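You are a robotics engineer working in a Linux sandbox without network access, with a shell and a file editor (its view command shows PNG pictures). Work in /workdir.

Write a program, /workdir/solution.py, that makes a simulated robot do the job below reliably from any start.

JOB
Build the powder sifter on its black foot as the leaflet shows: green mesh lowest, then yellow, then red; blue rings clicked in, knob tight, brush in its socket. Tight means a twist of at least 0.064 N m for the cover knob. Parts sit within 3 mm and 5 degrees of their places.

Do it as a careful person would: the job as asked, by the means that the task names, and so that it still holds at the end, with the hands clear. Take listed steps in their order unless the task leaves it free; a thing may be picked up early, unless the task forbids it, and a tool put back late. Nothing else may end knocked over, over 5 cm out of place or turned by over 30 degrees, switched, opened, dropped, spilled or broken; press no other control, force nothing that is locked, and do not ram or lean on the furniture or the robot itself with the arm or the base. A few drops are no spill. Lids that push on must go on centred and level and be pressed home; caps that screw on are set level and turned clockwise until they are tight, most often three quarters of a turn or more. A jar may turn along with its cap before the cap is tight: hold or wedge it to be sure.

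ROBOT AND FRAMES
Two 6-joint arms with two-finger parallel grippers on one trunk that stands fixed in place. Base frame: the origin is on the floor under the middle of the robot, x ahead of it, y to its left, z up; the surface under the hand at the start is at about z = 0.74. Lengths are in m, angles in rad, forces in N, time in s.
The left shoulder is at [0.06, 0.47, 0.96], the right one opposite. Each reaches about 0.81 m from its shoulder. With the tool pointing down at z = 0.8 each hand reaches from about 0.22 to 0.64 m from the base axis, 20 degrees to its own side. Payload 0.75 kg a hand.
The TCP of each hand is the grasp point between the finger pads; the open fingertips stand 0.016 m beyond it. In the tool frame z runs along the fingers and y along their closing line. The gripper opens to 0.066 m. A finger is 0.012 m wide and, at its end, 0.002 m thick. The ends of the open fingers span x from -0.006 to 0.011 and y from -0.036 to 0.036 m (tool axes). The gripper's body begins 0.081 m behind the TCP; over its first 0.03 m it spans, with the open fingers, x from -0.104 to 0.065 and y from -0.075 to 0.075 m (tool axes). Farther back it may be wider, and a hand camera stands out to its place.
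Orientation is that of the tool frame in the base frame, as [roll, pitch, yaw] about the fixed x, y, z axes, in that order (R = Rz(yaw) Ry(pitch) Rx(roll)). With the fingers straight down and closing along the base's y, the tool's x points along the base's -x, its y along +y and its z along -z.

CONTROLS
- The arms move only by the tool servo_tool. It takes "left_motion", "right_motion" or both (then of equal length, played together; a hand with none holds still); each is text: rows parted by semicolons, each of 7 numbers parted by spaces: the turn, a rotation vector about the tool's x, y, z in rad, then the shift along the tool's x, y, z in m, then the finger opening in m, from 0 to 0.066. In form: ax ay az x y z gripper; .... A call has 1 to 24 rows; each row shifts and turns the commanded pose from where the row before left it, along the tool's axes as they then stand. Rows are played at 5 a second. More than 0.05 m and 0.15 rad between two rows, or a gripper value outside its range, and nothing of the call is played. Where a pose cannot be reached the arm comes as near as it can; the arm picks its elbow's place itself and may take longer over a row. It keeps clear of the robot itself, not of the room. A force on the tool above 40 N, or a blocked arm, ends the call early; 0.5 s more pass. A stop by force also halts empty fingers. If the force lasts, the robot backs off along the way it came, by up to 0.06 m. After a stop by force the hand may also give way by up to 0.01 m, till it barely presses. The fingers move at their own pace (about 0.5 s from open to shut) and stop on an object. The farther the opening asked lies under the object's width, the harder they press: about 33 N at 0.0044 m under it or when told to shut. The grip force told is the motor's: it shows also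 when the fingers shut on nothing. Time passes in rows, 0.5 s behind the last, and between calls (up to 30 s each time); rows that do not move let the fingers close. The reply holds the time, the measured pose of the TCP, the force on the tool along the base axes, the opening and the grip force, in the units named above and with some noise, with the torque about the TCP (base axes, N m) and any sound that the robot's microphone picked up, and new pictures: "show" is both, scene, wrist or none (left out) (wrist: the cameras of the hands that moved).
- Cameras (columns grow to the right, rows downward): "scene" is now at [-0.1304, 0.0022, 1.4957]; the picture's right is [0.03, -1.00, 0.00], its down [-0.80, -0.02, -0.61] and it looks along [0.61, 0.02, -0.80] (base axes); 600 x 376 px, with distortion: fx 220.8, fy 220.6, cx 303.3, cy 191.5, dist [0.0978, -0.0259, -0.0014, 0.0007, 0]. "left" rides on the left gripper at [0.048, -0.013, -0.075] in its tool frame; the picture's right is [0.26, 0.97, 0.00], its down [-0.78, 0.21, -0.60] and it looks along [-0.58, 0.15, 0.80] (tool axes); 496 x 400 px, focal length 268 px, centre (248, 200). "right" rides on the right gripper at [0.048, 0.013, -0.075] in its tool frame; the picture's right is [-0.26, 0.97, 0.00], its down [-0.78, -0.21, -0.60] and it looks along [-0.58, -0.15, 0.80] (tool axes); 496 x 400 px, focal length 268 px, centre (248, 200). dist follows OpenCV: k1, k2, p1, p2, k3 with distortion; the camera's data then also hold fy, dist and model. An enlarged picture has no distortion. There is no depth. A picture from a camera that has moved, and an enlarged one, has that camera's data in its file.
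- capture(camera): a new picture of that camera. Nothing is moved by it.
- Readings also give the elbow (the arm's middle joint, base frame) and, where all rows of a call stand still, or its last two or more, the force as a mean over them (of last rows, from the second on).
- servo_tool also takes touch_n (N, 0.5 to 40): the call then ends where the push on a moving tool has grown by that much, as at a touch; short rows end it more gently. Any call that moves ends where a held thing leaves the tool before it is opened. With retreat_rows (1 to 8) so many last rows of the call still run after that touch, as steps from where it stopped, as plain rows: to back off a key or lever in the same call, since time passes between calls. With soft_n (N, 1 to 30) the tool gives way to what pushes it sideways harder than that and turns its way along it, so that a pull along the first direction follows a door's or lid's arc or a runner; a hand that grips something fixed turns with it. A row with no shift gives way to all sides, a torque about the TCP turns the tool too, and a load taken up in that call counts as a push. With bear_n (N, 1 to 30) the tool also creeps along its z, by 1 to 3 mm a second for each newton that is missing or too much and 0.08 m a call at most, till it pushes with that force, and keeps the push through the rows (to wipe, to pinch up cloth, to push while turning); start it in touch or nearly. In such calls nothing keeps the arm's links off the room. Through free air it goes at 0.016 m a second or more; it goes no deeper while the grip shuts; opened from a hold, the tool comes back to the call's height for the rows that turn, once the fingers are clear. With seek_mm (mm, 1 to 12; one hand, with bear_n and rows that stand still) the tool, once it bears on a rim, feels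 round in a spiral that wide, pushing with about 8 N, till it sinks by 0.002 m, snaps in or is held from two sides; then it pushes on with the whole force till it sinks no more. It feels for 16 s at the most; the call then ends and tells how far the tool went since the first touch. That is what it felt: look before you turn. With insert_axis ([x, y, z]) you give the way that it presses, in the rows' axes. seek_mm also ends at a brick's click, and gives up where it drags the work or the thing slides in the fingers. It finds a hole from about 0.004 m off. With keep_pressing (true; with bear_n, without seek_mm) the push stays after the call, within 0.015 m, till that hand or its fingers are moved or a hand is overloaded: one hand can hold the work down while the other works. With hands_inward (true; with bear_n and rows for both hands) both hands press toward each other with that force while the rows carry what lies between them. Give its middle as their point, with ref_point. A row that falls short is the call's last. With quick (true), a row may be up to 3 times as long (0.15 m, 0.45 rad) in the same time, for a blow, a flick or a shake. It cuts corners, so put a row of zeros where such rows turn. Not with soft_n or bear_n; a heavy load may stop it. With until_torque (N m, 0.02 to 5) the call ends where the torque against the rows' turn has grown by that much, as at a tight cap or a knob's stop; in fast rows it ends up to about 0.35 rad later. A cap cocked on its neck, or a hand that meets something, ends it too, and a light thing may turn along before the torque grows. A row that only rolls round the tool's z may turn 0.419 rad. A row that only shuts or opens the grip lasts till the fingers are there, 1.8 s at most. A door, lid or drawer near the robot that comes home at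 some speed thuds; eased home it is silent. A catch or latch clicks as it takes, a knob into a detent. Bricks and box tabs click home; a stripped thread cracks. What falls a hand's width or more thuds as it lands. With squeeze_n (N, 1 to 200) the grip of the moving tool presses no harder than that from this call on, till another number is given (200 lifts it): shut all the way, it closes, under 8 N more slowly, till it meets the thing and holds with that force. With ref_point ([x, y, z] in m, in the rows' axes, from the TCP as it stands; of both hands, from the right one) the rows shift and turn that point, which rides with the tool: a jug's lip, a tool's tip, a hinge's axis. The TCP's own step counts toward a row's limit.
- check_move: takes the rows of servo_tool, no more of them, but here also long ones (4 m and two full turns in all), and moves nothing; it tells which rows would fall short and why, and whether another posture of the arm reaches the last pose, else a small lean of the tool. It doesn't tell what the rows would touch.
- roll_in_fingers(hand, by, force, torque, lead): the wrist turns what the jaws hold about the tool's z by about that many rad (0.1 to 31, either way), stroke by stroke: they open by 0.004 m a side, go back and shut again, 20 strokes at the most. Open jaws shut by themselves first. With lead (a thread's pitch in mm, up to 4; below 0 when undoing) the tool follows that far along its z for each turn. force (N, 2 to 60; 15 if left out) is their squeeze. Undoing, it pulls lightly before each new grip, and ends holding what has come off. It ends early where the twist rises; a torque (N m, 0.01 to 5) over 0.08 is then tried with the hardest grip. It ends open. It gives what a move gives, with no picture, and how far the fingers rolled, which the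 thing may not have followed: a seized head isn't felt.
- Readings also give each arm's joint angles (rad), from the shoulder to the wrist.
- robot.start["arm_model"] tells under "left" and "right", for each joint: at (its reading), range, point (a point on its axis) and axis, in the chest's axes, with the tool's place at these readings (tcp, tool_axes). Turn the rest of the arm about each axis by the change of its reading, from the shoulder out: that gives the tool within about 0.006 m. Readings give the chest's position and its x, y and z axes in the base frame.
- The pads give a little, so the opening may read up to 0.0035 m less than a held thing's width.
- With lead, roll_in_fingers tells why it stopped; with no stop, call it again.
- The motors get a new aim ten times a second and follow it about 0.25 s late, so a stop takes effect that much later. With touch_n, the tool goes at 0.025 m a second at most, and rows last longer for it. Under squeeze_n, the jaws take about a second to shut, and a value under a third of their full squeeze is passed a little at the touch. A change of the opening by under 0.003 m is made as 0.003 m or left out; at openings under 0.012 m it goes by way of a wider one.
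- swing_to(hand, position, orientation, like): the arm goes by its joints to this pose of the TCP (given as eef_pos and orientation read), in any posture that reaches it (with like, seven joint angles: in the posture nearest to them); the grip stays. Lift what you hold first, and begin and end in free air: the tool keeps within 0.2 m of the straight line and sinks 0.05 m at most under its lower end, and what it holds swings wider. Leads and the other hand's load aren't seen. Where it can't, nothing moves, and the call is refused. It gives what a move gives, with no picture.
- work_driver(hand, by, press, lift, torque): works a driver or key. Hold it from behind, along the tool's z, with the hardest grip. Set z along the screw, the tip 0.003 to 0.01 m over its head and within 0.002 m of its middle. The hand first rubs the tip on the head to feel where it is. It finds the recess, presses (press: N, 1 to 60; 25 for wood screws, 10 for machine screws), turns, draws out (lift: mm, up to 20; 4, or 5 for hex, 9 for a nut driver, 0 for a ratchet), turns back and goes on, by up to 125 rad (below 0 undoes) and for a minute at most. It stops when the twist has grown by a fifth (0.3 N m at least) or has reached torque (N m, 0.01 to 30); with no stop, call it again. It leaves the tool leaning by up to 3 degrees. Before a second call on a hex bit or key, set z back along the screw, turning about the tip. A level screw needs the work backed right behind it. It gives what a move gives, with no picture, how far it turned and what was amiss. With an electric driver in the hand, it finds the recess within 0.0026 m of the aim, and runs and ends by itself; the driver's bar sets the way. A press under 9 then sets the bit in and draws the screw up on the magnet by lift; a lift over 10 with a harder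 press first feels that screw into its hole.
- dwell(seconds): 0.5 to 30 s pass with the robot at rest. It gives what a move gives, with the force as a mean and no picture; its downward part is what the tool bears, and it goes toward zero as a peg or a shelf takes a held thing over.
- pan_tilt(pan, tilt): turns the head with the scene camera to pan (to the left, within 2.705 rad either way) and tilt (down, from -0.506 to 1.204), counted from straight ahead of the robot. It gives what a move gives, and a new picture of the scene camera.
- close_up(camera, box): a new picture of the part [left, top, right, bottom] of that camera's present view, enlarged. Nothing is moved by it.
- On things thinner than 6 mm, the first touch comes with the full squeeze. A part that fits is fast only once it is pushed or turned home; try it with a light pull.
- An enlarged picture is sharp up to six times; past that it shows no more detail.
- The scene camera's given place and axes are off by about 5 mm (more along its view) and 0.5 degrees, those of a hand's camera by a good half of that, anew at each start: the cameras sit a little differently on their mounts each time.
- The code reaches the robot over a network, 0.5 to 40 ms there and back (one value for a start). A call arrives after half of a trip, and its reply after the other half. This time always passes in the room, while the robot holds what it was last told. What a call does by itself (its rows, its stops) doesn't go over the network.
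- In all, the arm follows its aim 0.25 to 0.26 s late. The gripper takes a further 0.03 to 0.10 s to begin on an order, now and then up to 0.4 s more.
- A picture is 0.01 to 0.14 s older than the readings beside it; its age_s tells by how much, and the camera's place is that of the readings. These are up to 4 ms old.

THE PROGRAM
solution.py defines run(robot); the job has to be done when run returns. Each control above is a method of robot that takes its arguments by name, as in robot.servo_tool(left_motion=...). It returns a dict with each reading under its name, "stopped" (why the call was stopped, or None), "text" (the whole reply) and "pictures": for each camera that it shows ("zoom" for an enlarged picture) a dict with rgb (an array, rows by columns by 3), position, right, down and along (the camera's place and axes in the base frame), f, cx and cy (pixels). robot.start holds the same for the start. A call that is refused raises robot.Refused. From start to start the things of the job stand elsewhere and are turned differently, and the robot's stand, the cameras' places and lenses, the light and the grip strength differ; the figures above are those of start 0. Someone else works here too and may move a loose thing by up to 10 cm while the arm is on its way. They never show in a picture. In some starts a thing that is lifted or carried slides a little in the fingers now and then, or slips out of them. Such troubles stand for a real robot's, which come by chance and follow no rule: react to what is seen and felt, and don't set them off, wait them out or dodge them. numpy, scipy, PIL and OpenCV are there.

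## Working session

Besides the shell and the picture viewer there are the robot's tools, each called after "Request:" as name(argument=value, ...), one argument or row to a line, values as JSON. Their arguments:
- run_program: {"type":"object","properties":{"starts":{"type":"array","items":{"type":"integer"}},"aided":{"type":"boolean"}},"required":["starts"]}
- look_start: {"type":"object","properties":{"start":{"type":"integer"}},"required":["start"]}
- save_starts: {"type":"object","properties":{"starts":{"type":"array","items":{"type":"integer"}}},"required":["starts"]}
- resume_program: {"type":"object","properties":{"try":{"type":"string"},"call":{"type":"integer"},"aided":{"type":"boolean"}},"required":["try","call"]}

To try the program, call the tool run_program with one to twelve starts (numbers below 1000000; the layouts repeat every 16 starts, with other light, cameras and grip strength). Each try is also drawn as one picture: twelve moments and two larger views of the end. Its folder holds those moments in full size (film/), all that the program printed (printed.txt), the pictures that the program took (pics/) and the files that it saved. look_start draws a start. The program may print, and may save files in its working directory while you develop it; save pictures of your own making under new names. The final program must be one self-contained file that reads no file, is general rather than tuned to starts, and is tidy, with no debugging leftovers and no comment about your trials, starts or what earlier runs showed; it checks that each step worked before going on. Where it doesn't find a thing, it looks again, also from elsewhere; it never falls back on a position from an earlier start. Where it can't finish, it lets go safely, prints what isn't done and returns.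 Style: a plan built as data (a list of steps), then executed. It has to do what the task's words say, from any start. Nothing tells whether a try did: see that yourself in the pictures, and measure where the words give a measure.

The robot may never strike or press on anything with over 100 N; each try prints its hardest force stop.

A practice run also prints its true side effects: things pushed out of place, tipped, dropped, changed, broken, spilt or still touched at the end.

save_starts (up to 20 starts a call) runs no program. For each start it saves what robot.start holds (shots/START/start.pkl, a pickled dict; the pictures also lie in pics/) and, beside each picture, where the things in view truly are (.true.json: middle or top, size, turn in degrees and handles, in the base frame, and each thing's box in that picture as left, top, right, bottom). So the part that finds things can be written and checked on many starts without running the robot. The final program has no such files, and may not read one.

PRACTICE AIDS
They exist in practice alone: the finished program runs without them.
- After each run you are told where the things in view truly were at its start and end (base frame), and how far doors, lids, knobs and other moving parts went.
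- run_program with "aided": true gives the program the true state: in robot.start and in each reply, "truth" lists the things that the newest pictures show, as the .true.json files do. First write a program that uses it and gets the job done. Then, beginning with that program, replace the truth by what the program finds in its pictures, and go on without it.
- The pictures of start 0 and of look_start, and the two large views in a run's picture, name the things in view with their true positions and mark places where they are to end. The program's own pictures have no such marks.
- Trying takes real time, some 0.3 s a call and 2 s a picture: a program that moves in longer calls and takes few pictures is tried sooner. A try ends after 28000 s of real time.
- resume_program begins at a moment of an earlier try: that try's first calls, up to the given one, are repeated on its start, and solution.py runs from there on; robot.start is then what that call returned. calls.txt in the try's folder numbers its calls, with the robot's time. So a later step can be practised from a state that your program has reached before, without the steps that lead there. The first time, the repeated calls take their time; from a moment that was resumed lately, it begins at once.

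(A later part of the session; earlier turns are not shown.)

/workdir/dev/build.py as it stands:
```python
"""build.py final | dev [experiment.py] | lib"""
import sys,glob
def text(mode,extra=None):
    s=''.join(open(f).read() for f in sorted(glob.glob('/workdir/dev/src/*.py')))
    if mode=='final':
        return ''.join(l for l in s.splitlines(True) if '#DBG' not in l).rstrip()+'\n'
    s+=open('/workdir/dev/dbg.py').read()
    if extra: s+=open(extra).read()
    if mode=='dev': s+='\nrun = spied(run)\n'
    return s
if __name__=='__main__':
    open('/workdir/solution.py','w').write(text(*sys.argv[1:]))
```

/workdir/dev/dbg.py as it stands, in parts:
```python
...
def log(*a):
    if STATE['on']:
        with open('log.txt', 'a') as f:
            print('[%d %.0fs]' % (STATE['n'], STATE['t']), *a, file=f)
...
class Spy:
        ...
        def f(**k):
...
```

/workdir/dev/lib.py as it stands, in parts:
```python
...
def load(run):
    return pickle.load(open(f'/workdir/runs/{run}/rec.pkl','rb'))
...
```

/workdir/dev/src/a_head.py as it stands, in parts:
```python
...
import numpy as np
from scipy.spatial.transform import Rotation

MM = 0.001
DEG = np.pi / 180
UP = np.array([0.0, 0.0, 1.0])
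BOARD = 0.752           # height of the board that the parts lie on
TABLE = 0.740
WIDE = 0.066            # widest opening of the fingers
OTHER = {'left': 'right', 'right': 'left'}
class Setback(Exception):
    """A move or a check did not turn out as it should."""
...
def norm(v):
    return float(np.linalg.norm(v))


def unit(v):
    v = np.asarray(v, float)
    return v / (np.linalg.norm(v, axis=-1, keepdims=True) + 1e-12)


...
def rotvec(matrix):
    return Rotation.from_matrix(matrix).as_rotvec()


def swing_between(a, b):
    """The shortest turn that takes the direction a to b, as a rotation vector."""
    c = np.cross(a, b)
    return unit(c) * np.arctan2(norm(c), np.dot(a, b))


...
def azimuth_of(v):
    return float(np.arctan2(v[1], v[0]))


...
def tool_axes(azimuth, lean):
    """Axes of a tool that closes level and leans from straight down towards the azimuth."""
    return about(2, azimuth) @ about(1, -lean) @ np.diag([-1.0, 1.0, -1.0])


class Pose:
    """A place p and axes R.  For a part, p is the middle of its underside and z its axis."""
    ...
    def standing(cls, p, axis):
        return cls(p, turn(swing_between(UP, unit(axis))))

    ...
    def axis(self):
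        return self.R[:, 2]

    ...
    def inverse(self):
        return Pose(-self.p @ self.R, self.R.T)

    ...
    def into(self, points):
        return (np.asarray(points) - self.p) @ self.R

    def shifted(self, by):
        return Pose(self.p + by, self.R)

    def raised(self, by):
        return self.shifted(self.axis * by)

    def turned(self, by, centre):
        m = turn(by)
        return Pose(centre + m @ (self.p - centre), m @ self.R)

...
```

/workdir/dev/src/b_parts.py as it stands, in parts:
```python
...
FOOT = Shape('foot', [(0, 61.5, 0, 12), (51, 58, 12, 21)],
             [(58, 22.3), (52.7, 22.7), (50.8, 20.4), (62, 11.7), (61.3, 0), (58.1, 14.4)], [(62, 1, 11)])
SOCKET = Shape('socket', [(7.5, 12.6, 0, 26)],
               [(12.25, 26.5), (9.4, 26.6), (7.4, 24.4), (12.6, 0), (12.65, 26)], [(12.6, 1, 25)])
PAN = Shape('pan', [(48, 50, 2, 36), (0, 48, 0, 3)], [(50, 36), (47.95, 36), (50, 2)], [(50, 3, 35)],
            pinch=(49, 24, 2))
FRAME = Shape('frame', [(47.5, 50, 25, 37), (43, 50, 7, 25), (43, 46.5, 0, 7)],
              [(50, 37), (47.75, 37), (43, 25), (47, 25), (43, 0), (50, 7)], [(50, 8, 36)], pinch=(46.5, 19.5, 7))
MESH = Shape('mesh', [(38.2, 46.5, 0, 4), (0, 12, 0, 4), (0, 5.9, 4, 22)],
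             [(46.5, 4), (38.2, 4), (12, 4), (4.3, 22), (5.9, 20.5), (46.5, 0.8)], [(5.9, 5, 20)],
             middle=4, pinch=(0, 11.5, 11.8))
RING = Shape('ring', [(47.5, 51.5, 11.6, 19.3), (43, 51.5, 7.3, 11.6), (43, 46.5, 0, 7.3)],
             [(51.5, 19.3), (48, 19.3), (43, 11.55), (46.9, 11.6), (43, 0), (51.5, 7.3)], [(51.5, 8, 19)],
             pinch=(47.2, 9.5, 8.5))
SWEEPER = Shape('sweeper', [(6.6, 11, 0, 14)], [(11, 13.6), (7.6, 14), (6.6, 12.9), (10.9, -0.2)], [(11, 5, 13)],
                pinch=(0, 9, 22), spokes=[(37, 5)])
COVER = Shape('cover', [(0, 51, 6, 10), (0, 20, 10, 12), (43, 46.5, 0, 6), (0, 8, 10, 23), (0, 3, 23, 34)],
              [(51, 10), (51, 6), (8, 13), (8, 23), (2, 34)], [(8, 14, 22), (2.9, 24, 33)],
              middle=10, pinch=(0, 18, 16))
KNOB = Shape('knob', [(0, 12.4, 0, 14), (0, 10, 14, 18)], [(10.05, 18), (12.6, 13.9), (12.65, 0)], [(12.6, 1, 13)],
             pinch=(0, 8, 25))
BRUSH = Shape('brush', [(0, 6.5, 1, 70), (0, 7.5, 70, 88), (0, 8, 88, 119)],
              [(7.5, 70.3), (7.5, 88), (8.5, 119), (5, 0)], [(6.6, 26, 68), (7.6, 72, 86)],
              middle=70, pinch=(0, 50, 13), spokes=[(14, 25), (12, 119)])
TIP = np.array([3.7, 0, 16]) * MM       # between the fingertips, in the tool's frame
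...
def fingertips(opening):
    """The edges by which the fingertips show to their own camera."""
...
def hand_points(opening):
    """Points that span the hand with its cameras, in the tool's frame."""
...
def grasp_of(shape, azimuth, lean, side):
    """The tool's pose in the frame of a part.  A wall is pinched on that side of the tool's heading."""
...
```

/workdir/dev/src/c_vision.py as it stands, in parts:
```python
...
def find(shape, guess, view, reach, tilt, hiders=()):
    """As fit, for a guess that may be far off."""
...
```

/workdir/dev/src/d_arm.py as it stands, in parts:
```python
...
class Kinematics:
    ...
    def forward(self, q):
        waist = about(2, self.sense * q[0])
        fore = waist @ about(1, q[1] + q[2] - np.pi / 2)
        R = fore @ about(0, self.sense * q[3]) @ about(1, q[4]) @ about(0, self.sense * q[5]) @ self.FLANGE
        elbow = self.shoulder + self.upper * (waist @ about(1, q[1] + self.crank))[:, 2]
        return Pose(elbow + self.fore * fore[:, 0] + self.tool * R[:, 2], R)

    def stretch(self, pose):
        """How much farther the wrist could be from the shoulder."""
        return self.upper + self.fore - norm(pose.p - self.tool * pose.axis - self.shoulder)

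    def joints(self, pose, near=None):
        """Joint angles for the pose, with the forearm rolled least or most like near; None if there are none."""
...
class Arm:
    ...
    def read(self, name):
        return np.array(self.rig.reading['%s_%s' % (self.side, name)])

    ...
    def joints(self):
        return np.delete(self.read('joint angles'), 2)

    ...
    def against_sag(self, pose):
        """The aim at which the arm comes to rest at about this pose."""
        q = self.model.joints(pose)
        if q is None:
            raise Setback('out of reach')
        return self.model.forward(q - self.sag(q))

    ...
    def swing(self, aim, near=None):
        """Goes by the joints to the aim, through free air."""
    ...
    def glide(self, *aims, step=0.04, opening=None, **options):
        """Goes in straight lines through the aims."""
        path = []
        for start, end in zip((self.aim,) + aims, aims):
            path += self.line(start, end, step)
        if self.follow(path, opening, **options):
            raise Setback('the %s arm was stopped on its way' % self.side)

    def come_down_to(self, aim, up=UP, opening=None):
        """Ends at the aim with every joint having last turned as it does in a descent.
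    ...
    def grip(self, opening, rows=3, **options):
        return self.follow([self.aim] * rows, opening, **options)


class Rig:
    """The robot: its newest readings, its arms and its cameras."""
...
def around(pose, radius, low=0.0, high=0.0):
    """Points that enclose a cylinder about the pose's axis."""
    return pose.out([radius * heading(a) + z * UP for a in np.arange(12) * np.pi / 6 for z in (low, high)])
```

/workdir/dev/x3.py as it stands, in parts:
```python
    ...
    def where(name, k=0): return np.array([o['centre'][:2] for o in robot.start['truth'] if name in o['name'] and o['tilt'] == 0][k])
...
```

```bash
cd /workdir/dev; cat > src/e_room.py <<'E'


# -------------------------------------------------------------------- room

class Thing:
    """A part in the room."""

    def __init__(self, shape, pose, colour=None):
        self.shape, self.pose, self.colour = shape, pose, colour

    @property
    def middle(self):
        return self.pose.raised(self.shape.middle).p

    def cylinders(self):
        """Upright cylinders (x, y, radius, top) that hold it."""
        radius, top = self.shape.bulk.T
        ends = self.pose.out(top[:, None] * UP)
        rows = np.column_stack([ends[:, :2], radius, ends[:, 2] + radius * np.sin(self.pose.tilt)])
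        if self.pose.tilt > 30 * DEG:
            rows = np.vstack([rows, [*self.pose.p[:2], radius.max(), self.pose.p[2] + radius.max()]])
        return rows


class Space:
    """The free space over the board between some things, with the leaflet behind."""

    def __init__(self, things, foot):
        self.cylinders = np.vstack([thing.cylinders() for thing in things])
        self.back = foot.pose.p[0] + 0.16

    def gaps(self, points):
        """How far each point is from the nearest thing."""
        x, y, radius, top = self.cylinders.T
        beside = np.hypot(points[:, :1] - x, points[:, 1:2] - y) - radius
        above = points[:, 2:] - top
        gaps = np.where((beside > 0) & (above > 0), np.hypot(beside, above), np.maximum(beside, above))
        return np.minimum(gaps.min(1), self.back - points[:, 0])

    def clearance(self, pose, body, resting=None):
        """The least room left round a hand's body, allowing for errors that grow with the way from its tip.

        The fingers may come as low as they need next to a resting part that they are to take.
        """
        points = pose.out(body)
        heights = points[:, 2] - BOARD
        if resting is not None:
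            local = resting.into(points)
            near = np.hypot(local[:, 0], local[:, 1]) < 0.07
            heights = np.where(near, np.minimum(local[:, 2], points[:, 2] - TABLE) + 0.012, heights)
        return float((np.minimum(self.gaps(points), heights) - 0.05 * np.linalg.norm(body - TIP, axis=1)).min())


def distance_between(first, second):
    return float(cdist(first, second).min())


def strain(arm, pose, near=None):
    """How ill the pose suits the arm's joints: 0 if well, endless if not at all."""
    q = arm.model.joints(pose, near)
    if q is None:
        return np.inf
    margins = np.array([(arm.model.stretch(pose) - 0.012) / 0.025, (abs(q[4]) - 0.17) / 0.3,
                        (2.8 - abs(q[5])) / 0.4, (2.85 - q[2]) / 0.3])
    return np.inf if margins.min() < 0 else float(3 * (np.maximum(1 - margins, 0) ** 2).sum())


def crowding(clearance, least=0.002, ample=0.02):
    return np.inf if clearance < least else 4 * max((ample - clearance) / (ample - least), 0) ** 2


def viewing_pose(arm, target, azimuth, lean, distance):
    """The tool's pose that shows the target at that distance, midway in front of the fingertips."""
    R = tool_axes(azimuth, lean)
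    sight = unit([-np.tan(OFF_AXIS), -arm.mount.p[1] / 0.1, 1])
    return Pose(target - R @ (arm.mount.p + distance * sight), R)


def waiting_pose(hover):
    """Where a hand waits with its part, beside the stack and out of the other's sight line."""
    pose = hover.shifted(-0.12 * unit(hover.R[:, 2] * [1, 1, 0] + hover.R[:, 0] * [-0.3, -0.3, 0]))
    return pose.shifted(UP * max(0.01, 0.87 - pose.p[2]))


# ---------------------------------------------------------------- planning

AZIMUTHS = np.arange(-100, 101, 10) * DEG       # of the tool's lean, from the line out of the shoulder
LEANS = np.array([0, 12, 22, 30, 36, 41, 46]) * DEG
OFF_AXIS = 18 * DEG                             # of a hand camera's sight line, from the tool's axis
HOVER = 0.035                                   # over first touch, till the part has been seen there


def headings(arm, point):
    return azimuth_of(point - arm.model.shoulder) + AZIMUTHS


def best_pick(arm, thing, lean, side, space):
    """The cost and the grasp of the best way to take the thing."""
    body = hand_points(thing.shape.opening)
    options = [(np.inf, None)]
    for azimuth in headings(arm, thing.middle):
        grasp = grasp_of(thing.shape, azimuth, lean, side)
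        tool = thing.pose * grasp
        cost = strain(arm, tool)
        if cost < np.inf:
            cost = max(cost, strain(arm, tool.shifted(0.045 * UP), arm.model.joints(tool)))
        if cost < np.inf:
            options.append((cost + crowding(space.clearance(tool, body, thing.pose)), grasp))
    return min(options, key=lambda option: option[0])


def best_put(arm, shape, seat, rise, lean, side, space):
    """The cost and the grasp, turned about the part's axis, of the best way to lower it by rise on its seat."""
    body = hand_points(shape.opening)
    options = [(np.inf, None)]
    for azimuth, swerve in zip(headings(arm, seat.p), AZIMUTHS):
        grasp = grasp_of(shape, azimuth, lean, side)
        tool = seat * grasp
        cost = max(strain(arm, tool), strain(arm, tool.shifted(rise * UP)))
        if cost < np.inf:
            options.append((cost + 0.5 * abs(swerve) + crowding(space.clearance(tool, body, seat), 0.006), grasp))
    return min(options, key=lambda option: option[0])


def best_post(eye, target, space, others):
    """The best pose from which a hand can watch the target, given the points that the other hand will take up."""
    body = hand_points(WIDE)
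    options = []
    for azimuth, swerve in zip(headings(eye, target), AZIMUTHS):
        for lean, distance in ((37 * DEG, 0.25), (37 * DEG, 0.29), (27 * DEG, 0.27)):
            post = viewing_pose(eye, target, azimuth, lean, distance)
            if eye.model.joints(post) is None or eye.model.stretch(post) < 0.01:
                continue
            line = np.linspace(post.out(eye.mount.p), target, 12)[:8]
            cost = (crowding(space.clearance(post, body), 0.015, 0.04) + crowding(space.gaps(line).min(), 0.0, 0.03)
                    + crowding(distance_between(post.out(body), others), 0.06, 0.1)
                    + crowding(distance_between(line, others), 0.02, 0.06))
            options.append((cost + 0.7 * abs(swerve) + 20 * distance - 3 * lean, post))
    cost, post = min(options, key=lambda option: option[0], default=(np.inf, None))
    if cost == np.inf:
        raise Setback('there is no place to watch from')
    return post
E
cat > src/g_work.py <<'E'


# -------------------------------------------------------------------- work

class Hold:
    """A thing in a hand."""

    def __init__(self, arm, thing, grasp):
        self.arm, self.thing, self.shape = arm, thing, thing.shape
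        self.offset = grasp.inverse()           # the part in the tool's frame
        self.width = arm.width

    @property
    def pose(self):
        return self.arm.pose * self.offset

    @property
    def firm(self):
        return self.arm.width > max(self.width - 3 * MM, 0.3 * MM)

    def body(self):
        return np.vstack([hand_points(self.arm.width),
                          around(self.offset, self.shape.bulk[:, 0].max(), 0, self.shape.height)])


class Watch:
    """A hand that stands still and looks at the stack; its pictures are tied to the part that it saw there."""

    def __init__(self, rig, eye, base, hiders, anchor):
        self.rig, self.eye, self.anchor = rig, eye, anchor
        shape = base.shape
        for reach, tilt in ((0.035, 4 * DEG), (0.006, 1 * DEG)):
            view = self.look(shape, base.pose, reach)
            found = find(shape, base.pose, view, reach, tilt, hiders)
            level = Pose.standing(found.pose.raised(shape.middle).p, found.pose.axis).raised(-shape.middle)
            self.anchor = base.pose * level.inverse() * self.anchor
        if found.score < 0.3:
            raise Setback('the %s is not seen in its place' % shape.name)

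    def look(self, shape, pose, margin):
        points = around(pose, shape.radius + margin, -margin, shape.height + margin)
        return self.rig.look(self.eye.side, points, self.anchor)

    def see(self, shape, guess, reach, tilt, hiders):
        view = self.look(shape, guess, reach + 2 * MM)
        found = find(shape, guess, view, reach, tilt, hiders)
        if found.score < 0.25:
            raise Setback('the %s is not seen where it should be' % shape.name)
        return found.pose


class Builder:
    """Carries out the steps, and knows what lies about and what has been built."""

    def __init__(self, robot):
        self.rig = Rig(robot)
        self.arms = self.rig.arms
        self.loose, self.built = [], []
        self.hold = None
        self.anchors = {side: Pose(np.zeros(3)) for side in OTHER}      # from a watching hand's readings to the room
        self.biases = {side: np.zeros(3) for side in OTHER}             # of a carrying hand's readings at the stack

    # ------------------------------------------------------------ getting about

    def space(self, without=()):
        return Space([thing for thing in self.built + self.loose if thing not in without], self.built[0])

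    def body(self, arm):
        return self.hold.body() if self.hold and self.hold.arm is arm else hand_points(arm.width)

    def park(self, arm):
        side = np.sign(arm.model.shoulder[1])
        self.travel(arm, Pose([0.3, side * 0.44, 1.0], tool_axes(0, 0)), make_room=False)

    def travel(self, arm, goal, make_room=True):
        """Swings to the goal on the lowest way that is clear, after parking the other arm if it is near."""
        aim = arm.against_sag(goal)
        start, end = arm.joints, arm.model.joints(aim)
        if end is None:
            raise Setback('out of reach')
        body, space = self.body(arm), self.space()

        def poses(route):
            stops = [start] + [arm.model.joints(*stop) for stop in route]
            return [arm.model.forward(q) for a, b in zip(stops, stops[1:])
                    for q in np.linspace(a, b, int(abs(b - a).max() / 0.08) + 3)]

        def over(pose, q, height):
            inward = unit((arm.model.shoulder - pose.p) * [1, 1, 0])
            for pull in np.arange(0, 0.12, 0.02):
                high = pose.shifted(UP * (height - pose.p[2]) + pull * inward)
                if pose.p[2] < height - 0.02 and arm.model.joints(high, q) is not None:
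                    return [(high, q)]
            return []

        routes = [[]]
        for height in (0.88, 0.94, 1.0, 1.07):
            first, last = over(arm.pose, start, height), over(aim, end, height)
            routes += [first, last, first + last]
        wanted = min([0.025] + [space.clearance(pose, body) - 0.004 for pose in (arm.pose, aim)])
        best = (-np.inf, None)
        for route in sorted(routes, key=len):
            route = route + [(aim, end)]
            best = max(best, (min(space.clearance(pose, body) for pose in poses(route)), route), key=lambda b: b[0])
            if best[0] >= wanted:
                break
        log('   travel', arm.side, len(best[1]), 'clear %.0f wanted %.0f' % (best[0] * 1e3, wanted * 1e3))  #DBG
        other = self.arms[OTHER[arm.side]]
        if make_room:
            taken = other.pose.out(self.body(other))
            if min(distance_between(pose.out(body), taken) for pose in poses(best[1])) < 0.06:
                self.park(other)
        for stop in best[1]:
            arm.swing(*stop)

    # ------------------------------------------------------------------ picking

    def choose(self, step, seat):
        """The best part for the step with the arm, lean, side and grasps that take it to the seat."""
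        options = []
        below = [thing for thing in self.built if thing.shape is not SOCKET and step.shape is not BRUSH]
        for arm in self.arms.values():
            for lean in LEANS[LEANS >= step.least_lean]:
                for side in (-1, 1) if step.shape.pinch_radius else (0,):
                    cost, put = best_put(arm, step.shape, seat, step.depth + HOVER, lean, side, self.space(below))
                    cost += 1.5 * lean + (0.8 if side * arm.model.shoulder[1] < 0 else 0)
                    for thing in self.loose if cost < np.inf else ():
                        if thing.shape is step.shape and step.colour in (None, thing.colour):
                            more, pick = best_pick(arm, thing, lean, side, self.space([thing]))
                            options.append((cost + more, thing, arm, pick, put))
        cost, *choice = min(options, key=lambda option: option[0], default=(np.inf,))
        log('choice', cost)  #DBG
        return choice if cost < np.inf else None

    def sight(self, arm, shape, guess, reach, tilt):
        """Where the hand's own camera finds a part, by that hand's readings."""
        radius = shape.radius + reach
        found = find(shape, guess, self.rig.look(arm.side, around(guess, radius, 0, shape.height)), reach, tilt)
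        if found.score < 0.33:
            raise Setback('the %s is not where it was' % shape.name)
        return found.pose

    def pick(self, arm, thing, grasp):
        """Looks at the thing, brings the fingers over it, lowers them, grips and lifts."""
        shape = thing.shape
        tool = thing.pose * grasp
        lean = min(np.arccos(-grasp.R[2, 2]), 25 * DEG)
        azimuth = azimuth_of(np.cross(tool.R[:, 1], UP))
        self.travel(arm, viewing_pose(arm, thing.middle, azimuth, lean, 0.15 + shape.radius + shape.height / 3))
        if arm.opening != shape.opening:
            arm.grip(shape.opening, 2)
        part = self.sight(arm, shape, thing.pose, 0.03, 4 * DEG)
        gap = max(shape.height - shape.pinch_height, 0.008) + 0.012 if shape is not BRUSH else 0.015
        over = arm.against_sag((part * grasp).shifted(gap * part.axis))
        arm.swing(over.shifted(0.018 * part.axis))
        for _ in range(4):
            arm.come_down_to(over, part.axis)
            part = self.sight(arm, shape, part, 0.01, 2 * DEG)
            wanted = (part * grasp).shifted(gap * part.axis)
            miss = wanted.p - arm.pose.p
            log('   miss', miss * 1e3, 'q', arm.joints)  #DBG
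            if norm(np.cross(miss, part.axis)) < 1.6 * MM:
                break
            over = arm.aim.turned(rotvec(wanted.R @ arm.pose.R.T), arm.aim.p).shifted(miss)
        for left in (4 * MM, 0):
            down = ((part * grasp).p - arm.pose.p) @ part.axis + left
            arm.glide(arm.aim.shifted(min(down, -0.1 * MM) * part.axis), step=0.006 if left else 0.003)
        log('   at grasp', part.R.T @ (arm.pose.p - (part * grasp).p) * 1e3, arm.read('wrist_force'))  #DBG
        arm.grip(0.0, 4)
        hold = Hold(arm, thing, grasp)
        log('   width', arm.width)  #DBG
        if abs(arm.width - shape.thickness + MM) > 4 * MM or not hold.firm:
            arm.grip(shape.opening)
            arm.glide(arm.aim.shifted(0.04 * part.axis))
            raise Setback('the %s was missed' % shape.name)
        self.hold = hold
        self.loose.remove(thing)
        arm.glide(arm.aim.shifted(0.045 * UP), step=0.015)

    # ------------------------------------------------------------------ placing

    def line_up(self, watch, step, seat, hiders):
        """Brings the held part level and true just over its first touch; returns its pose."""
        hold, arm = self.hold, self.hold.arm
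        goal = seat.raised(step.depth + 4 * MM)
        seen = hold.pose.shifted(-self.biases[arm.side])
        reach, tilt = 0.03, 5 * DEG
        for attempt in range(9):
            seen = watch.see(hold.shape, seen, reach, tilt, hiders)
            miss = goal.p - seen.p
            log('   gap', miss * 1e3, 'tilt', seen.axis[:2] / DEG, 'q', arm.joints)  #DBG
            if attempt and norm(miss[:2]) < step.play * (1 + 0.1 * attempt) and seen.tilt < 1.3 * DEG:
                self.biases[arm.side] = hold.pose.p - seen.p
                return seen
            if not attempt:
                miss = miss + 6 * MM * UP
            before = hold.pose
            aim = arm.aim.turned(swing_between(seen.axis, UP), (arm.aim * hold.offset).p).shifted(miss)
            arm.come_down_to(aim)
            after = hold.pose
            seen = seen.turned(rotvec(after.R @ before.R.T), seen.p).shifted(after.p - before.p)
            reach, tilt = 0.006, 1.5 * DEG
        raise Setback('the %s would not line up' % hold.shape.name)

    def assemble(self, step):
        """Takes a part, sets it on its seat and checks that it sits there."""
        base = [thing for thing in self.built if thing.shape is step.base][-1]
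        seat = base.pose.raised(step.seat)
        choice = self.choose(step, seat)
        if choice is None:
            raise Setback('no way to carry the %s' % step.shape.name)
        thing, arm, pick, put = choice
        eye = self.arms[OTHER[arm.side]]
        log('plan', arm.side, 'lean %.0f' % (np.arccos(-pick.R[2, 2]) / DEG), thing.pose.p)  #DBG
        hover = seat.raised(step.depth + HOVER) * put
        body = hand_points(step.shape.thickness)
        taken = np.vstack([pose.out(body) for pose in (seat * put, hover, waiting_pose(hover))])
        post = best_post(eye, seat.p + UP * (step.depth + 0.5 * step.shape.middle), self.space(), taken)

        self.pick(arm, thing, pick)
        self.travel(arm, waiting_pose(hover).shifted(self.biases[arm.side]))
        self.travel(eye, post, make_room=False)
        if eye.opening != WIDE:
            eye.grip(WIDE, 2)
        hiders = [(other.shape, other.pose) for other in self.built[-3:]]
        watch = Watch(self.rig, eye, base, [h for h in hiders if h[1] is not base.pose], self.anchors[eye.side])
        self.anchors[eye.side] = watch.anchor
        arm.swing(arm.against_sag(hover.shifted(self.biases[arm.side])))
        seen = self.line_up(watch, step, seat, hiders)
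        getattr(self, step.finish)(watch, step, seat, seen, hiders)
        self.hold = None
        arm.glide(arm.aim.shifted(UP * (step.shape.height - step.shape.pinch_height + step.depth + 0.02)), step=0.015)
        self.travel(arm, waiting_pose(hover), make_room=False)
        seen = watch.see(step.shape, seat, 0.008, 3 * DEG, hiders)
        log('SEATED', step.shape.name, (seen.p - seat.p) * 1e3, seen.axis[:2] / DEG)  #DBG
        self.built.append(Thing(step.shape, seat, thing.colour))

    def lower(self, watch, step, seat, seen, hiders, left=1.5 * MM):
        """Lowers the held part till it is that far from its seat; returns its pose."""
        hold, arm = self.hold, self.hold.arm
        before = hold.pose
        arm.glide(arm.aim.shifted(UP * (seat.p[2] + left - seen.p[2])), step=0.004)
        seen = watch.see(hold.shape, seen.shifted(hold.pose.p - before.p), 0.005, 2 * DEG, hiders)
        log('   lowered', (seen.p - seat.p) * 1e3, seen.axis[:2] / DEG, arm.read('wrist_force'))  #DBG
        return seen

    def set_down(self, watch, step, seat, seen, hiders):
        self.lower(watch, step, seat, seen, hiders)
        self.hold.arm.grip(step.shape.thickness + 12 * MM)
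E
cat > src/z_main.py <<'E'


# -------------------------------------------------------------------- plan

class Step:
    """One part to add, with lengths in mm.

    seat is the height of its underside over that of its base, depth the way from first touch down
    to the seat, and play how far off the middle it may be lowered.
    """

    def __init__(self, shape, base, seat, depth, play, finish='set_down', colour=None, least_lean=0):
        self.shape, self.base, self.finish, self.colour = shape, base, finish, colour
        self.seat, self.depth, self.play = seat * MM, depth * MM, play * MM
        self.least_lean = least_lean * DEG
        self.name = ' '.join(filter(None, (colour, shape.name)))


def sieve(colour, base, seat):
    return [Step(FRAME, base, seat, 7, 0.9),
            Step(MESH, FRAME, 25, 12, 0.7, colour=colour),
            Step(RING, FRAME, 29.7, 7.3, 0.8, 'click_in'),
            Step(SWEEPER, MESH, 4, 18, 0.9)]


PLAN = [Step(PAN, FOOT, 14.4, 8.3, 1.0),
        *sieve('green', PAN, 29), *sieve('yellow', RING, 12.3), *sieve('red', RING, 12.3),
        Step(COVER, RING, 13.3, 6, 0.9),
        Step(KNOB, COVER, 23, 11, 0.7, 'screw_on'),
        Step(BRUSH, SOCKET, 0, 27, 1.0, least_lean=29)]
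E
sed -i 's/^from scipy.spatial.transform import Rotation/from scipy.spatial.distance import cdist\nfrom scipy.spatial.transform import Rotation/' src/a_head.py
cat > truthy.py <<'E'
NAMES = {'pan': PAN, 'frame': FRAME, 'mesh': MESH, 'ring': RING, 'sweeper': SWEEPER, 'cover knob': KNOB, 'sifter cover': COVER, 'brush': BRUSH}
def truth_things(truth):
    out = []
    for o in truth:
        shape = [s for k, s in NAMES.items() if k in o['name']][0]
        p = np.array(o['centre']); axis = UP
        if o['tilt'] > 3: axis = UP * np.cos(o['tilt'] * DEG) + np.array([0, np.sign(p[1]), 0]) * np.sin(o['tilt'] * DEG)
        out.append(Thing(shape, Pose.standing(p - axis * shape.height / 2, axis), o['name'].split()[0] if shape is MESH else None))
    return out
def truth_start(b, truth):
    b.loose = truth_things(truth)
    X, Y = [t for t in b.loose if t.shape is BRUSH][0].pose.p[:2] - [0, .391]
    foot = Pose([X - .057, Y, BOARD])
    b.built = [Thing(FOOT, foot), Thing(SOCKET, foot.shifted([-.081, 0, .0144]))]
E
cat > t10.py <<'E'
from lib import *
import json
exec(open('truthy.py').read())
class Fake:
    def __init__(s,st): s.start=st
for s in (0,1,5,6,8,9,10,14):
    st=pickle.load(open(f'/workdir/shots/{s}/start.pkl','rb')); T=json.load(open(f'/workdir/shots/{s}/pics/000_scene.true.json')); T=T if isinstance(T,list) else T['things']
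    b=Builder(Fake(st)); truth_start(b,T); out=[]; t=time.time()
    for step in PLAN:
        base=[x for x in b.built if x.shape is step.base][-1]; seat=base.pose.raised(step.seat)
        got=[]; log=lambda *a:got.append(a)
        c=b.choose(step,seat)
        if c is None: out.append(step.shape.name[:2]+':--'); th=[x for x in b.loose if x.shape is step.shape and step.colour in (None,x.colour)][0]
        else:
            th,arm,pick,put=c; hover=seat.raised(step.depth+HOVER)*put; body=hand_points(step.shape.thickness)
            taken=np.vstack([p.out(body) for p in (seat*put,hover,waiting_pose(hover))]); eye=b.arms[OTHER[arm.side]]
            try: post=best_post(eye,seat.p+UP*(step.depth+.5*step.shape.middle),b.space(),taken); e='%.0f'%(azimuth_of(post.R[:,2])/DEG)
            except Setback: e='NOPOST'
            out.append('%s:%s%.0f(%.1f)%s'%(step.shape.name[:2],arm.side[0].upper(),np.arccos(-pick.R[2,2])/DEG,got[0][1],e))
        b.loose.remove(th); b.built.append(Thing(step.shape,seat))
    print(s,' '.join(out),'%.0fs'%(time.time()-t))
E
python t10.py
```

```text
Traceback (most recent call last):
  File "/workdir/dev/t10.py", line 19, in <module>
    out.append('%s:%s%.0f(%.1f)%s'%(step.shape.name[:2],arm.side[0].upper(),np.arccos(-pick.R[2,2])/DEG,got[0][1],e))
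                                                                                                        ~~~^^^
IndexError: list index out of range
```

```bash
cd /workdir; ls dev dev/src; wc -l dev/src/*.py; cat dev/src/a_head.py dev/src/b_parts.py
```

```text
dev:
build.py
dbg.py
fing.py
geo.py
lib.py
mont.py
prof.pkl
prof.py
prof2.py
refine.py
src
t1.py
t10.py
t2.py
t3.py
t4.py
t5.py
t6.py
t7.py
t8.py
t9.py
truthy.py
x1.py
x2.py
x3.py
x_base.py

dev/src:
a_head.py
b_parts.py
c_vision.py
d_arm.py
e_room.py
g_work.py
z_main.py
  120 dev/src/a_head.py
   90 dev/src/b_parts.py
  249 dev/src/c_vision.py
  208 dev/src/d_arm.py
  142 dev/src/e_room.py
  249 dev/src/g_work.py
   30 dev/src/z_main.py
 1088 total
"""Builds the powder sifter on its foot, part by part, as the leaflet shows.

Every part is a solid of revolution, so its pose is found by fitting its rims
to the edges in a picture.  One hand carries a part while the camera of the
other watches it against the stack.  Lengths are in m and angles in rad, but
for the part drawings, which are in mm.
"""
import cv2
import numpy as np
from scipy.spatial.distance import cdist
from scipy.spatial.transform import Rotation

MM = 0.001
DEG = np.pi / 180
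UP = np.array([0.0, 0.0, 1.0])
BOARD = 0.752           # height of the board that the parts lie on
TABLE = 0.740
WIDE = 0.066            # widest opening of the fingers
OTHER = {'left': 'right', 'right': 'left'}


class Setback(Exception):
    """A move or a check did not turn out as it should."""


# ---------------------------------------------------------------- geometry

def norm(v):
    return float(np.linalg.norm(v))


def unit(v):
    v = np.asarray(v, float)
    return v / (np.linalg.norm(v, axis=-1, keepdims=True) + 1e-12)


def turn(rotvec):
    return Rotation.from_rotvec(np.asarray(rotvec, float)).as_matrix()


def rotvec(matrix):
    return Rotation.from_matrix(matrix).as_rotvec()


def swing_between(a, b):
    """The shortest turn that takes the direction a to b, as a rotation vector."""
    c = np.cross(a, b)
    return unit(c) * np.arctan2(norm(c), np.dot(a, b))


def heading(azimuth):
    return np.array([np.cos(azimuth), np.sin(azimuth), 0.0])


def azimuth_of(v):
    return float(np.arctan2(v[1], v[0]))


def wrap(angle):
    return (angle + np.pi) % (2 * np.pi) - np.pi


def about(axis, angle):
    c, s = np.cos(angle), np.sin(angle)
    i, j = (axis + 1) % 3, (axis + 2) % 3
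    m = np.eye(3)
    m[i, i], m[i, j], m[j, i], m[j, j] = c, -s, s, c
    return m


def tool_axes(azimuth, lean):
    """Axes of a tool that closes level and leans from straight down towards the azimuth."""
    return about(2, azimuth) @ about(1, -lean) @ np.diag([-1.0, 1.0, -1.0])


class Pose:
    """A place p and axes R.  For a part, p is the middle of its underside and z its axis."""

    def __init__(self, p, R=None):
        self.p = np.array(p, float)
        self.R = np.eye(3) if R is None else np.array(R, float)

    @classmethod
    def standing(cls, p, axis):
        return cls(p, turn(swing_between(UP, unit(axis))))

    @property
    def axis(self):
        return self.R[:, 2]

    @property
    def tilt(self):
        return float(np.arccos(np.clip(self.R[2, 2], -1, 1)))

    def __mul__(self, other):
        return Pose(self.out(other.p), self.R @ other.R)

    def inverse(self):
        return Pose(-self.p @ self.R, self.R.T)

    def out(self, points):
        return np.asarray(points) @ self.R.T + self.p

    def into(self, points):
        return (np.asarray(points) - self.p) @ self.R

    def shifted(self, by):
        return Pose(self.p + by, self.R)

    def raised(self, by):
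        return self.shifted(self.axis * by)

    def turned(self, by, centre):
        m = turn(by)
        return Pose(centre + m @ (self.p - centre), m @ self.R)

    def towards(self, other, share):
        return Pose(self.p + share * (other.p - self.p),
                    self.R @ turn(share * rotvec(self.R.T @ other.R)))

# ------------------------------------------------------------------- parts

class Shape:
    """The drawing of a round part, in mm above its underside.

    tubes (inner radius, outer radius, low, high) are its bulk, rims (radius, height) the circles
    that show as edges, and walls (radius, low, high) the cylinders whose sides show.  pinch tells
    how it is taken: the radius of the pinched wall (0 for a pin or hub), the height of the
    fingertips and the thickness between them.  spokes (radius, height) bound what else stands out.
    """

    def __init__(self, name, tubes, rims=(), walls=(), middle=None, pinch=(0, 0, 0), spokes=(), lines=()):
        self.name = name
        self.tubes = np.reshape(tubes, (-1, 4)) * MM
        self.rims = np.reshape(rims, (-1, 2)) * MM
        self.walls = np.reshape(walls, (-1, 3)) * MM
        self.lines = np.reshape(lines, (-1, 2, 3)) * MM
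        self.bulk = np.vstack([self.tubes[:, [1, 3]], np.reshape(spokes, (-1, 2)) * MM])
        self.radius, self.height = self.tubes[:, [1, 3]].max(0, initial=0)
        self.middle = self.height if middle is None else middle * MM
        self.pinch_radius, self.pinch_height, self.thickness = np.array(pinch) * MM
        self.opening = self.thickness + 22 * MM


FOOT = Shape('foot', [(0, 61.5, 0, 12), (51, 58, 12, 21)],
             [(58, 22.3), (52.7, 22.7), (50.8, 20.4), (62, 11.7), (61.3, 0), (58.1, 14.4)], [(62, 1, 11)])
SOCKET = Shape('socket', [(7.5, 12.6, 0, 26)],
               [(12.25, 26.5), (9.4, 26.6), (7.4, 24.4), (12.6, 0), (12.65, 26)], [(12.6, 1, 25)])
PAN = Shape('pan', [(48, 50, 2, 36), (0, 48, 0, 3)], [(50, 36), (47.95, 36), (50, 2)], [(50, 3, 35)],
            pinch=(49, 24, 2))
FRAME = Shape('frame', [(47.5, 50, 25, 37), (43, 50, 7, 25), (43, 46.5, 0, 7)],
              [(50, 37), (47.75, 37), (43, 25), (47, 25), (43, 0), (50, 7)], [(50, 8, 36)], pinch=(46.5, 19.5, 7))
MESH = Shape('mesh', [(38.2, 46.5, 0, 4), (0, 12, 0, 4), (0, 5.9, 4, 22)],
             [(46.5, 4), (38.2, 4), (12, 4), (4.3, 22), (5.9, 20.5), (46.5, 0.8)], [(5.9, 5, 20)],
             middle=4, pinch=(0, 11.5, 11.8))
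RING = Shape('ring', [(47.5, 51.5, 11.6, 19.3), (43, 51.5, 7.3, 11.6), (43, 46.5, 0, 7.3)],
             [(51.5, 19.3), (48, 19.3), (43, 11.55), (46.9, 11.6), (43, 0), (51.5, 7.3)], [(51.5, 8, 19)],
             pinch=(47.2, 9.5, 8.5))
SWEEPER = Shape('sweeper', [(6.6, 11, 0, 14)], [(11, 13.6), (7.6, 14), (6.6, 12.9), (10.9, -0.2)], [(11, 5, 13)],
                pinch=(0, 9, 22), spokes=[(37, 5)])
COVER = Shape('cover', [(0, 51, 6, 10), (0, 20, 10, 12), (43, 46.5, 0, 6), (0, 8, 10, 23), (0, 3, 23, 34)],
              [(51, 10), (51, 6), (8, 13), (8, 23), (2, 34)], [(8, 14, 22), (2.9, 24, 33)],
              middle=10, pinch=(0, 18, 16))
KNOB = Shape('knob', [(0, 12.4, 0, 14), (0, 10, 14, 18)], [(10.05, 18), (12.6, 13.9), (12.65, 0)], [(12.6, 1, 13)],
             pinch=(0, 8, 25))
BRUSH = Shape('brush', [(0, 6.5, 1, 70), (0, 7.5, 70, 88), (0, 8, 88, 119)],
              [(7.5, 70.3), (7.5, 88), (8.5, 119), (5, 0)], [(6.6, 26, 68), (7.6, 72, 86)],
              middle=70, pinch=(0, 50, 13), spokes=[(14, 25), (12, 119)])

TIP = np.array([3.7, 0, 16]) * MM       # between the fingertips, in the tool's frame


def finger_edges(opening, side, back):
    """Points on the four long edges of a finger, that many mm behind its tip, in the tool's frame."""
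    across = np.array([(-1.1, -0.1), (8.5, -0.1), (8.6, 2.05), (-1.1, 2.0)])
    slopes = np.array([(-0.357, 0.097), (0.207, 0.097), (0.207, 0.422), (-0.357, 0.3)])
    x, y = (across + back * slopes).T
    return np.column_stack([x, side * (y + opening / MM / 2), np.full(4, 16.0 - back)]) * MM


def fingertips(opening):
    """The edges by which the fingertips show to their own camera."""
    lines = []
    for side in (-1, 1):
        tip, near, far = (finger_edges(opening, side, back) for back in (0, 20, 30))
        lines += [(tip[0], far[0]), (tip[0], tip[1]), (tip[2], near[2])]
    return Shape('fingertips', [], middle=16, lines=np.array(lines) / MM)


def hand_points(opening):
    """Points that span the hand with its cameras, in the tool's frame."""
    points = [finger_edges(opening, side, back) for side in (-1, 1) for back in (0, 10, 22, 36, 52, 70)]
    for box in ([(-35, 35), (-75, 75), (-111, -81)], [(35, 65), (-28, 28), (-105, -68)],
                [(-104, -50), (-25, 25), (-150, -84)], [(-40, 40), (-40, 40), (-220, -130)]):
        ticks = [np.linspace(low, high, int((high - low) / 30) + 2) for low, high in box]
        points.append(np.stack(np.meshgrid(*ticks), -1).reshape(-1, 3) * MM)
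    return np.vstack(points)


def grasp_of(shape, azimuth, lean, side):
    """The tool's pose in the frame of a part.  A wall is pinched on that side of the tool's heading."""
    R = tool_axes(azimuth, lean)
    ahead = 2 * MM * np.tan(lean)
    aside = 0.0
    if shape.pinch_radius:
        ahead = 0.35 * (shape.height - shape.pinch_height + 3 * MM) * np.tan(lean + 12 * DEG)
        aside = side * np.sqrt(shape.pinch_radius ** 2 - ahead ** 2)
    return Pose(ahead * heading(azimuth) + aside * R[:, 1] + shape.pinch_height * UP - R @ TIP, R)
```

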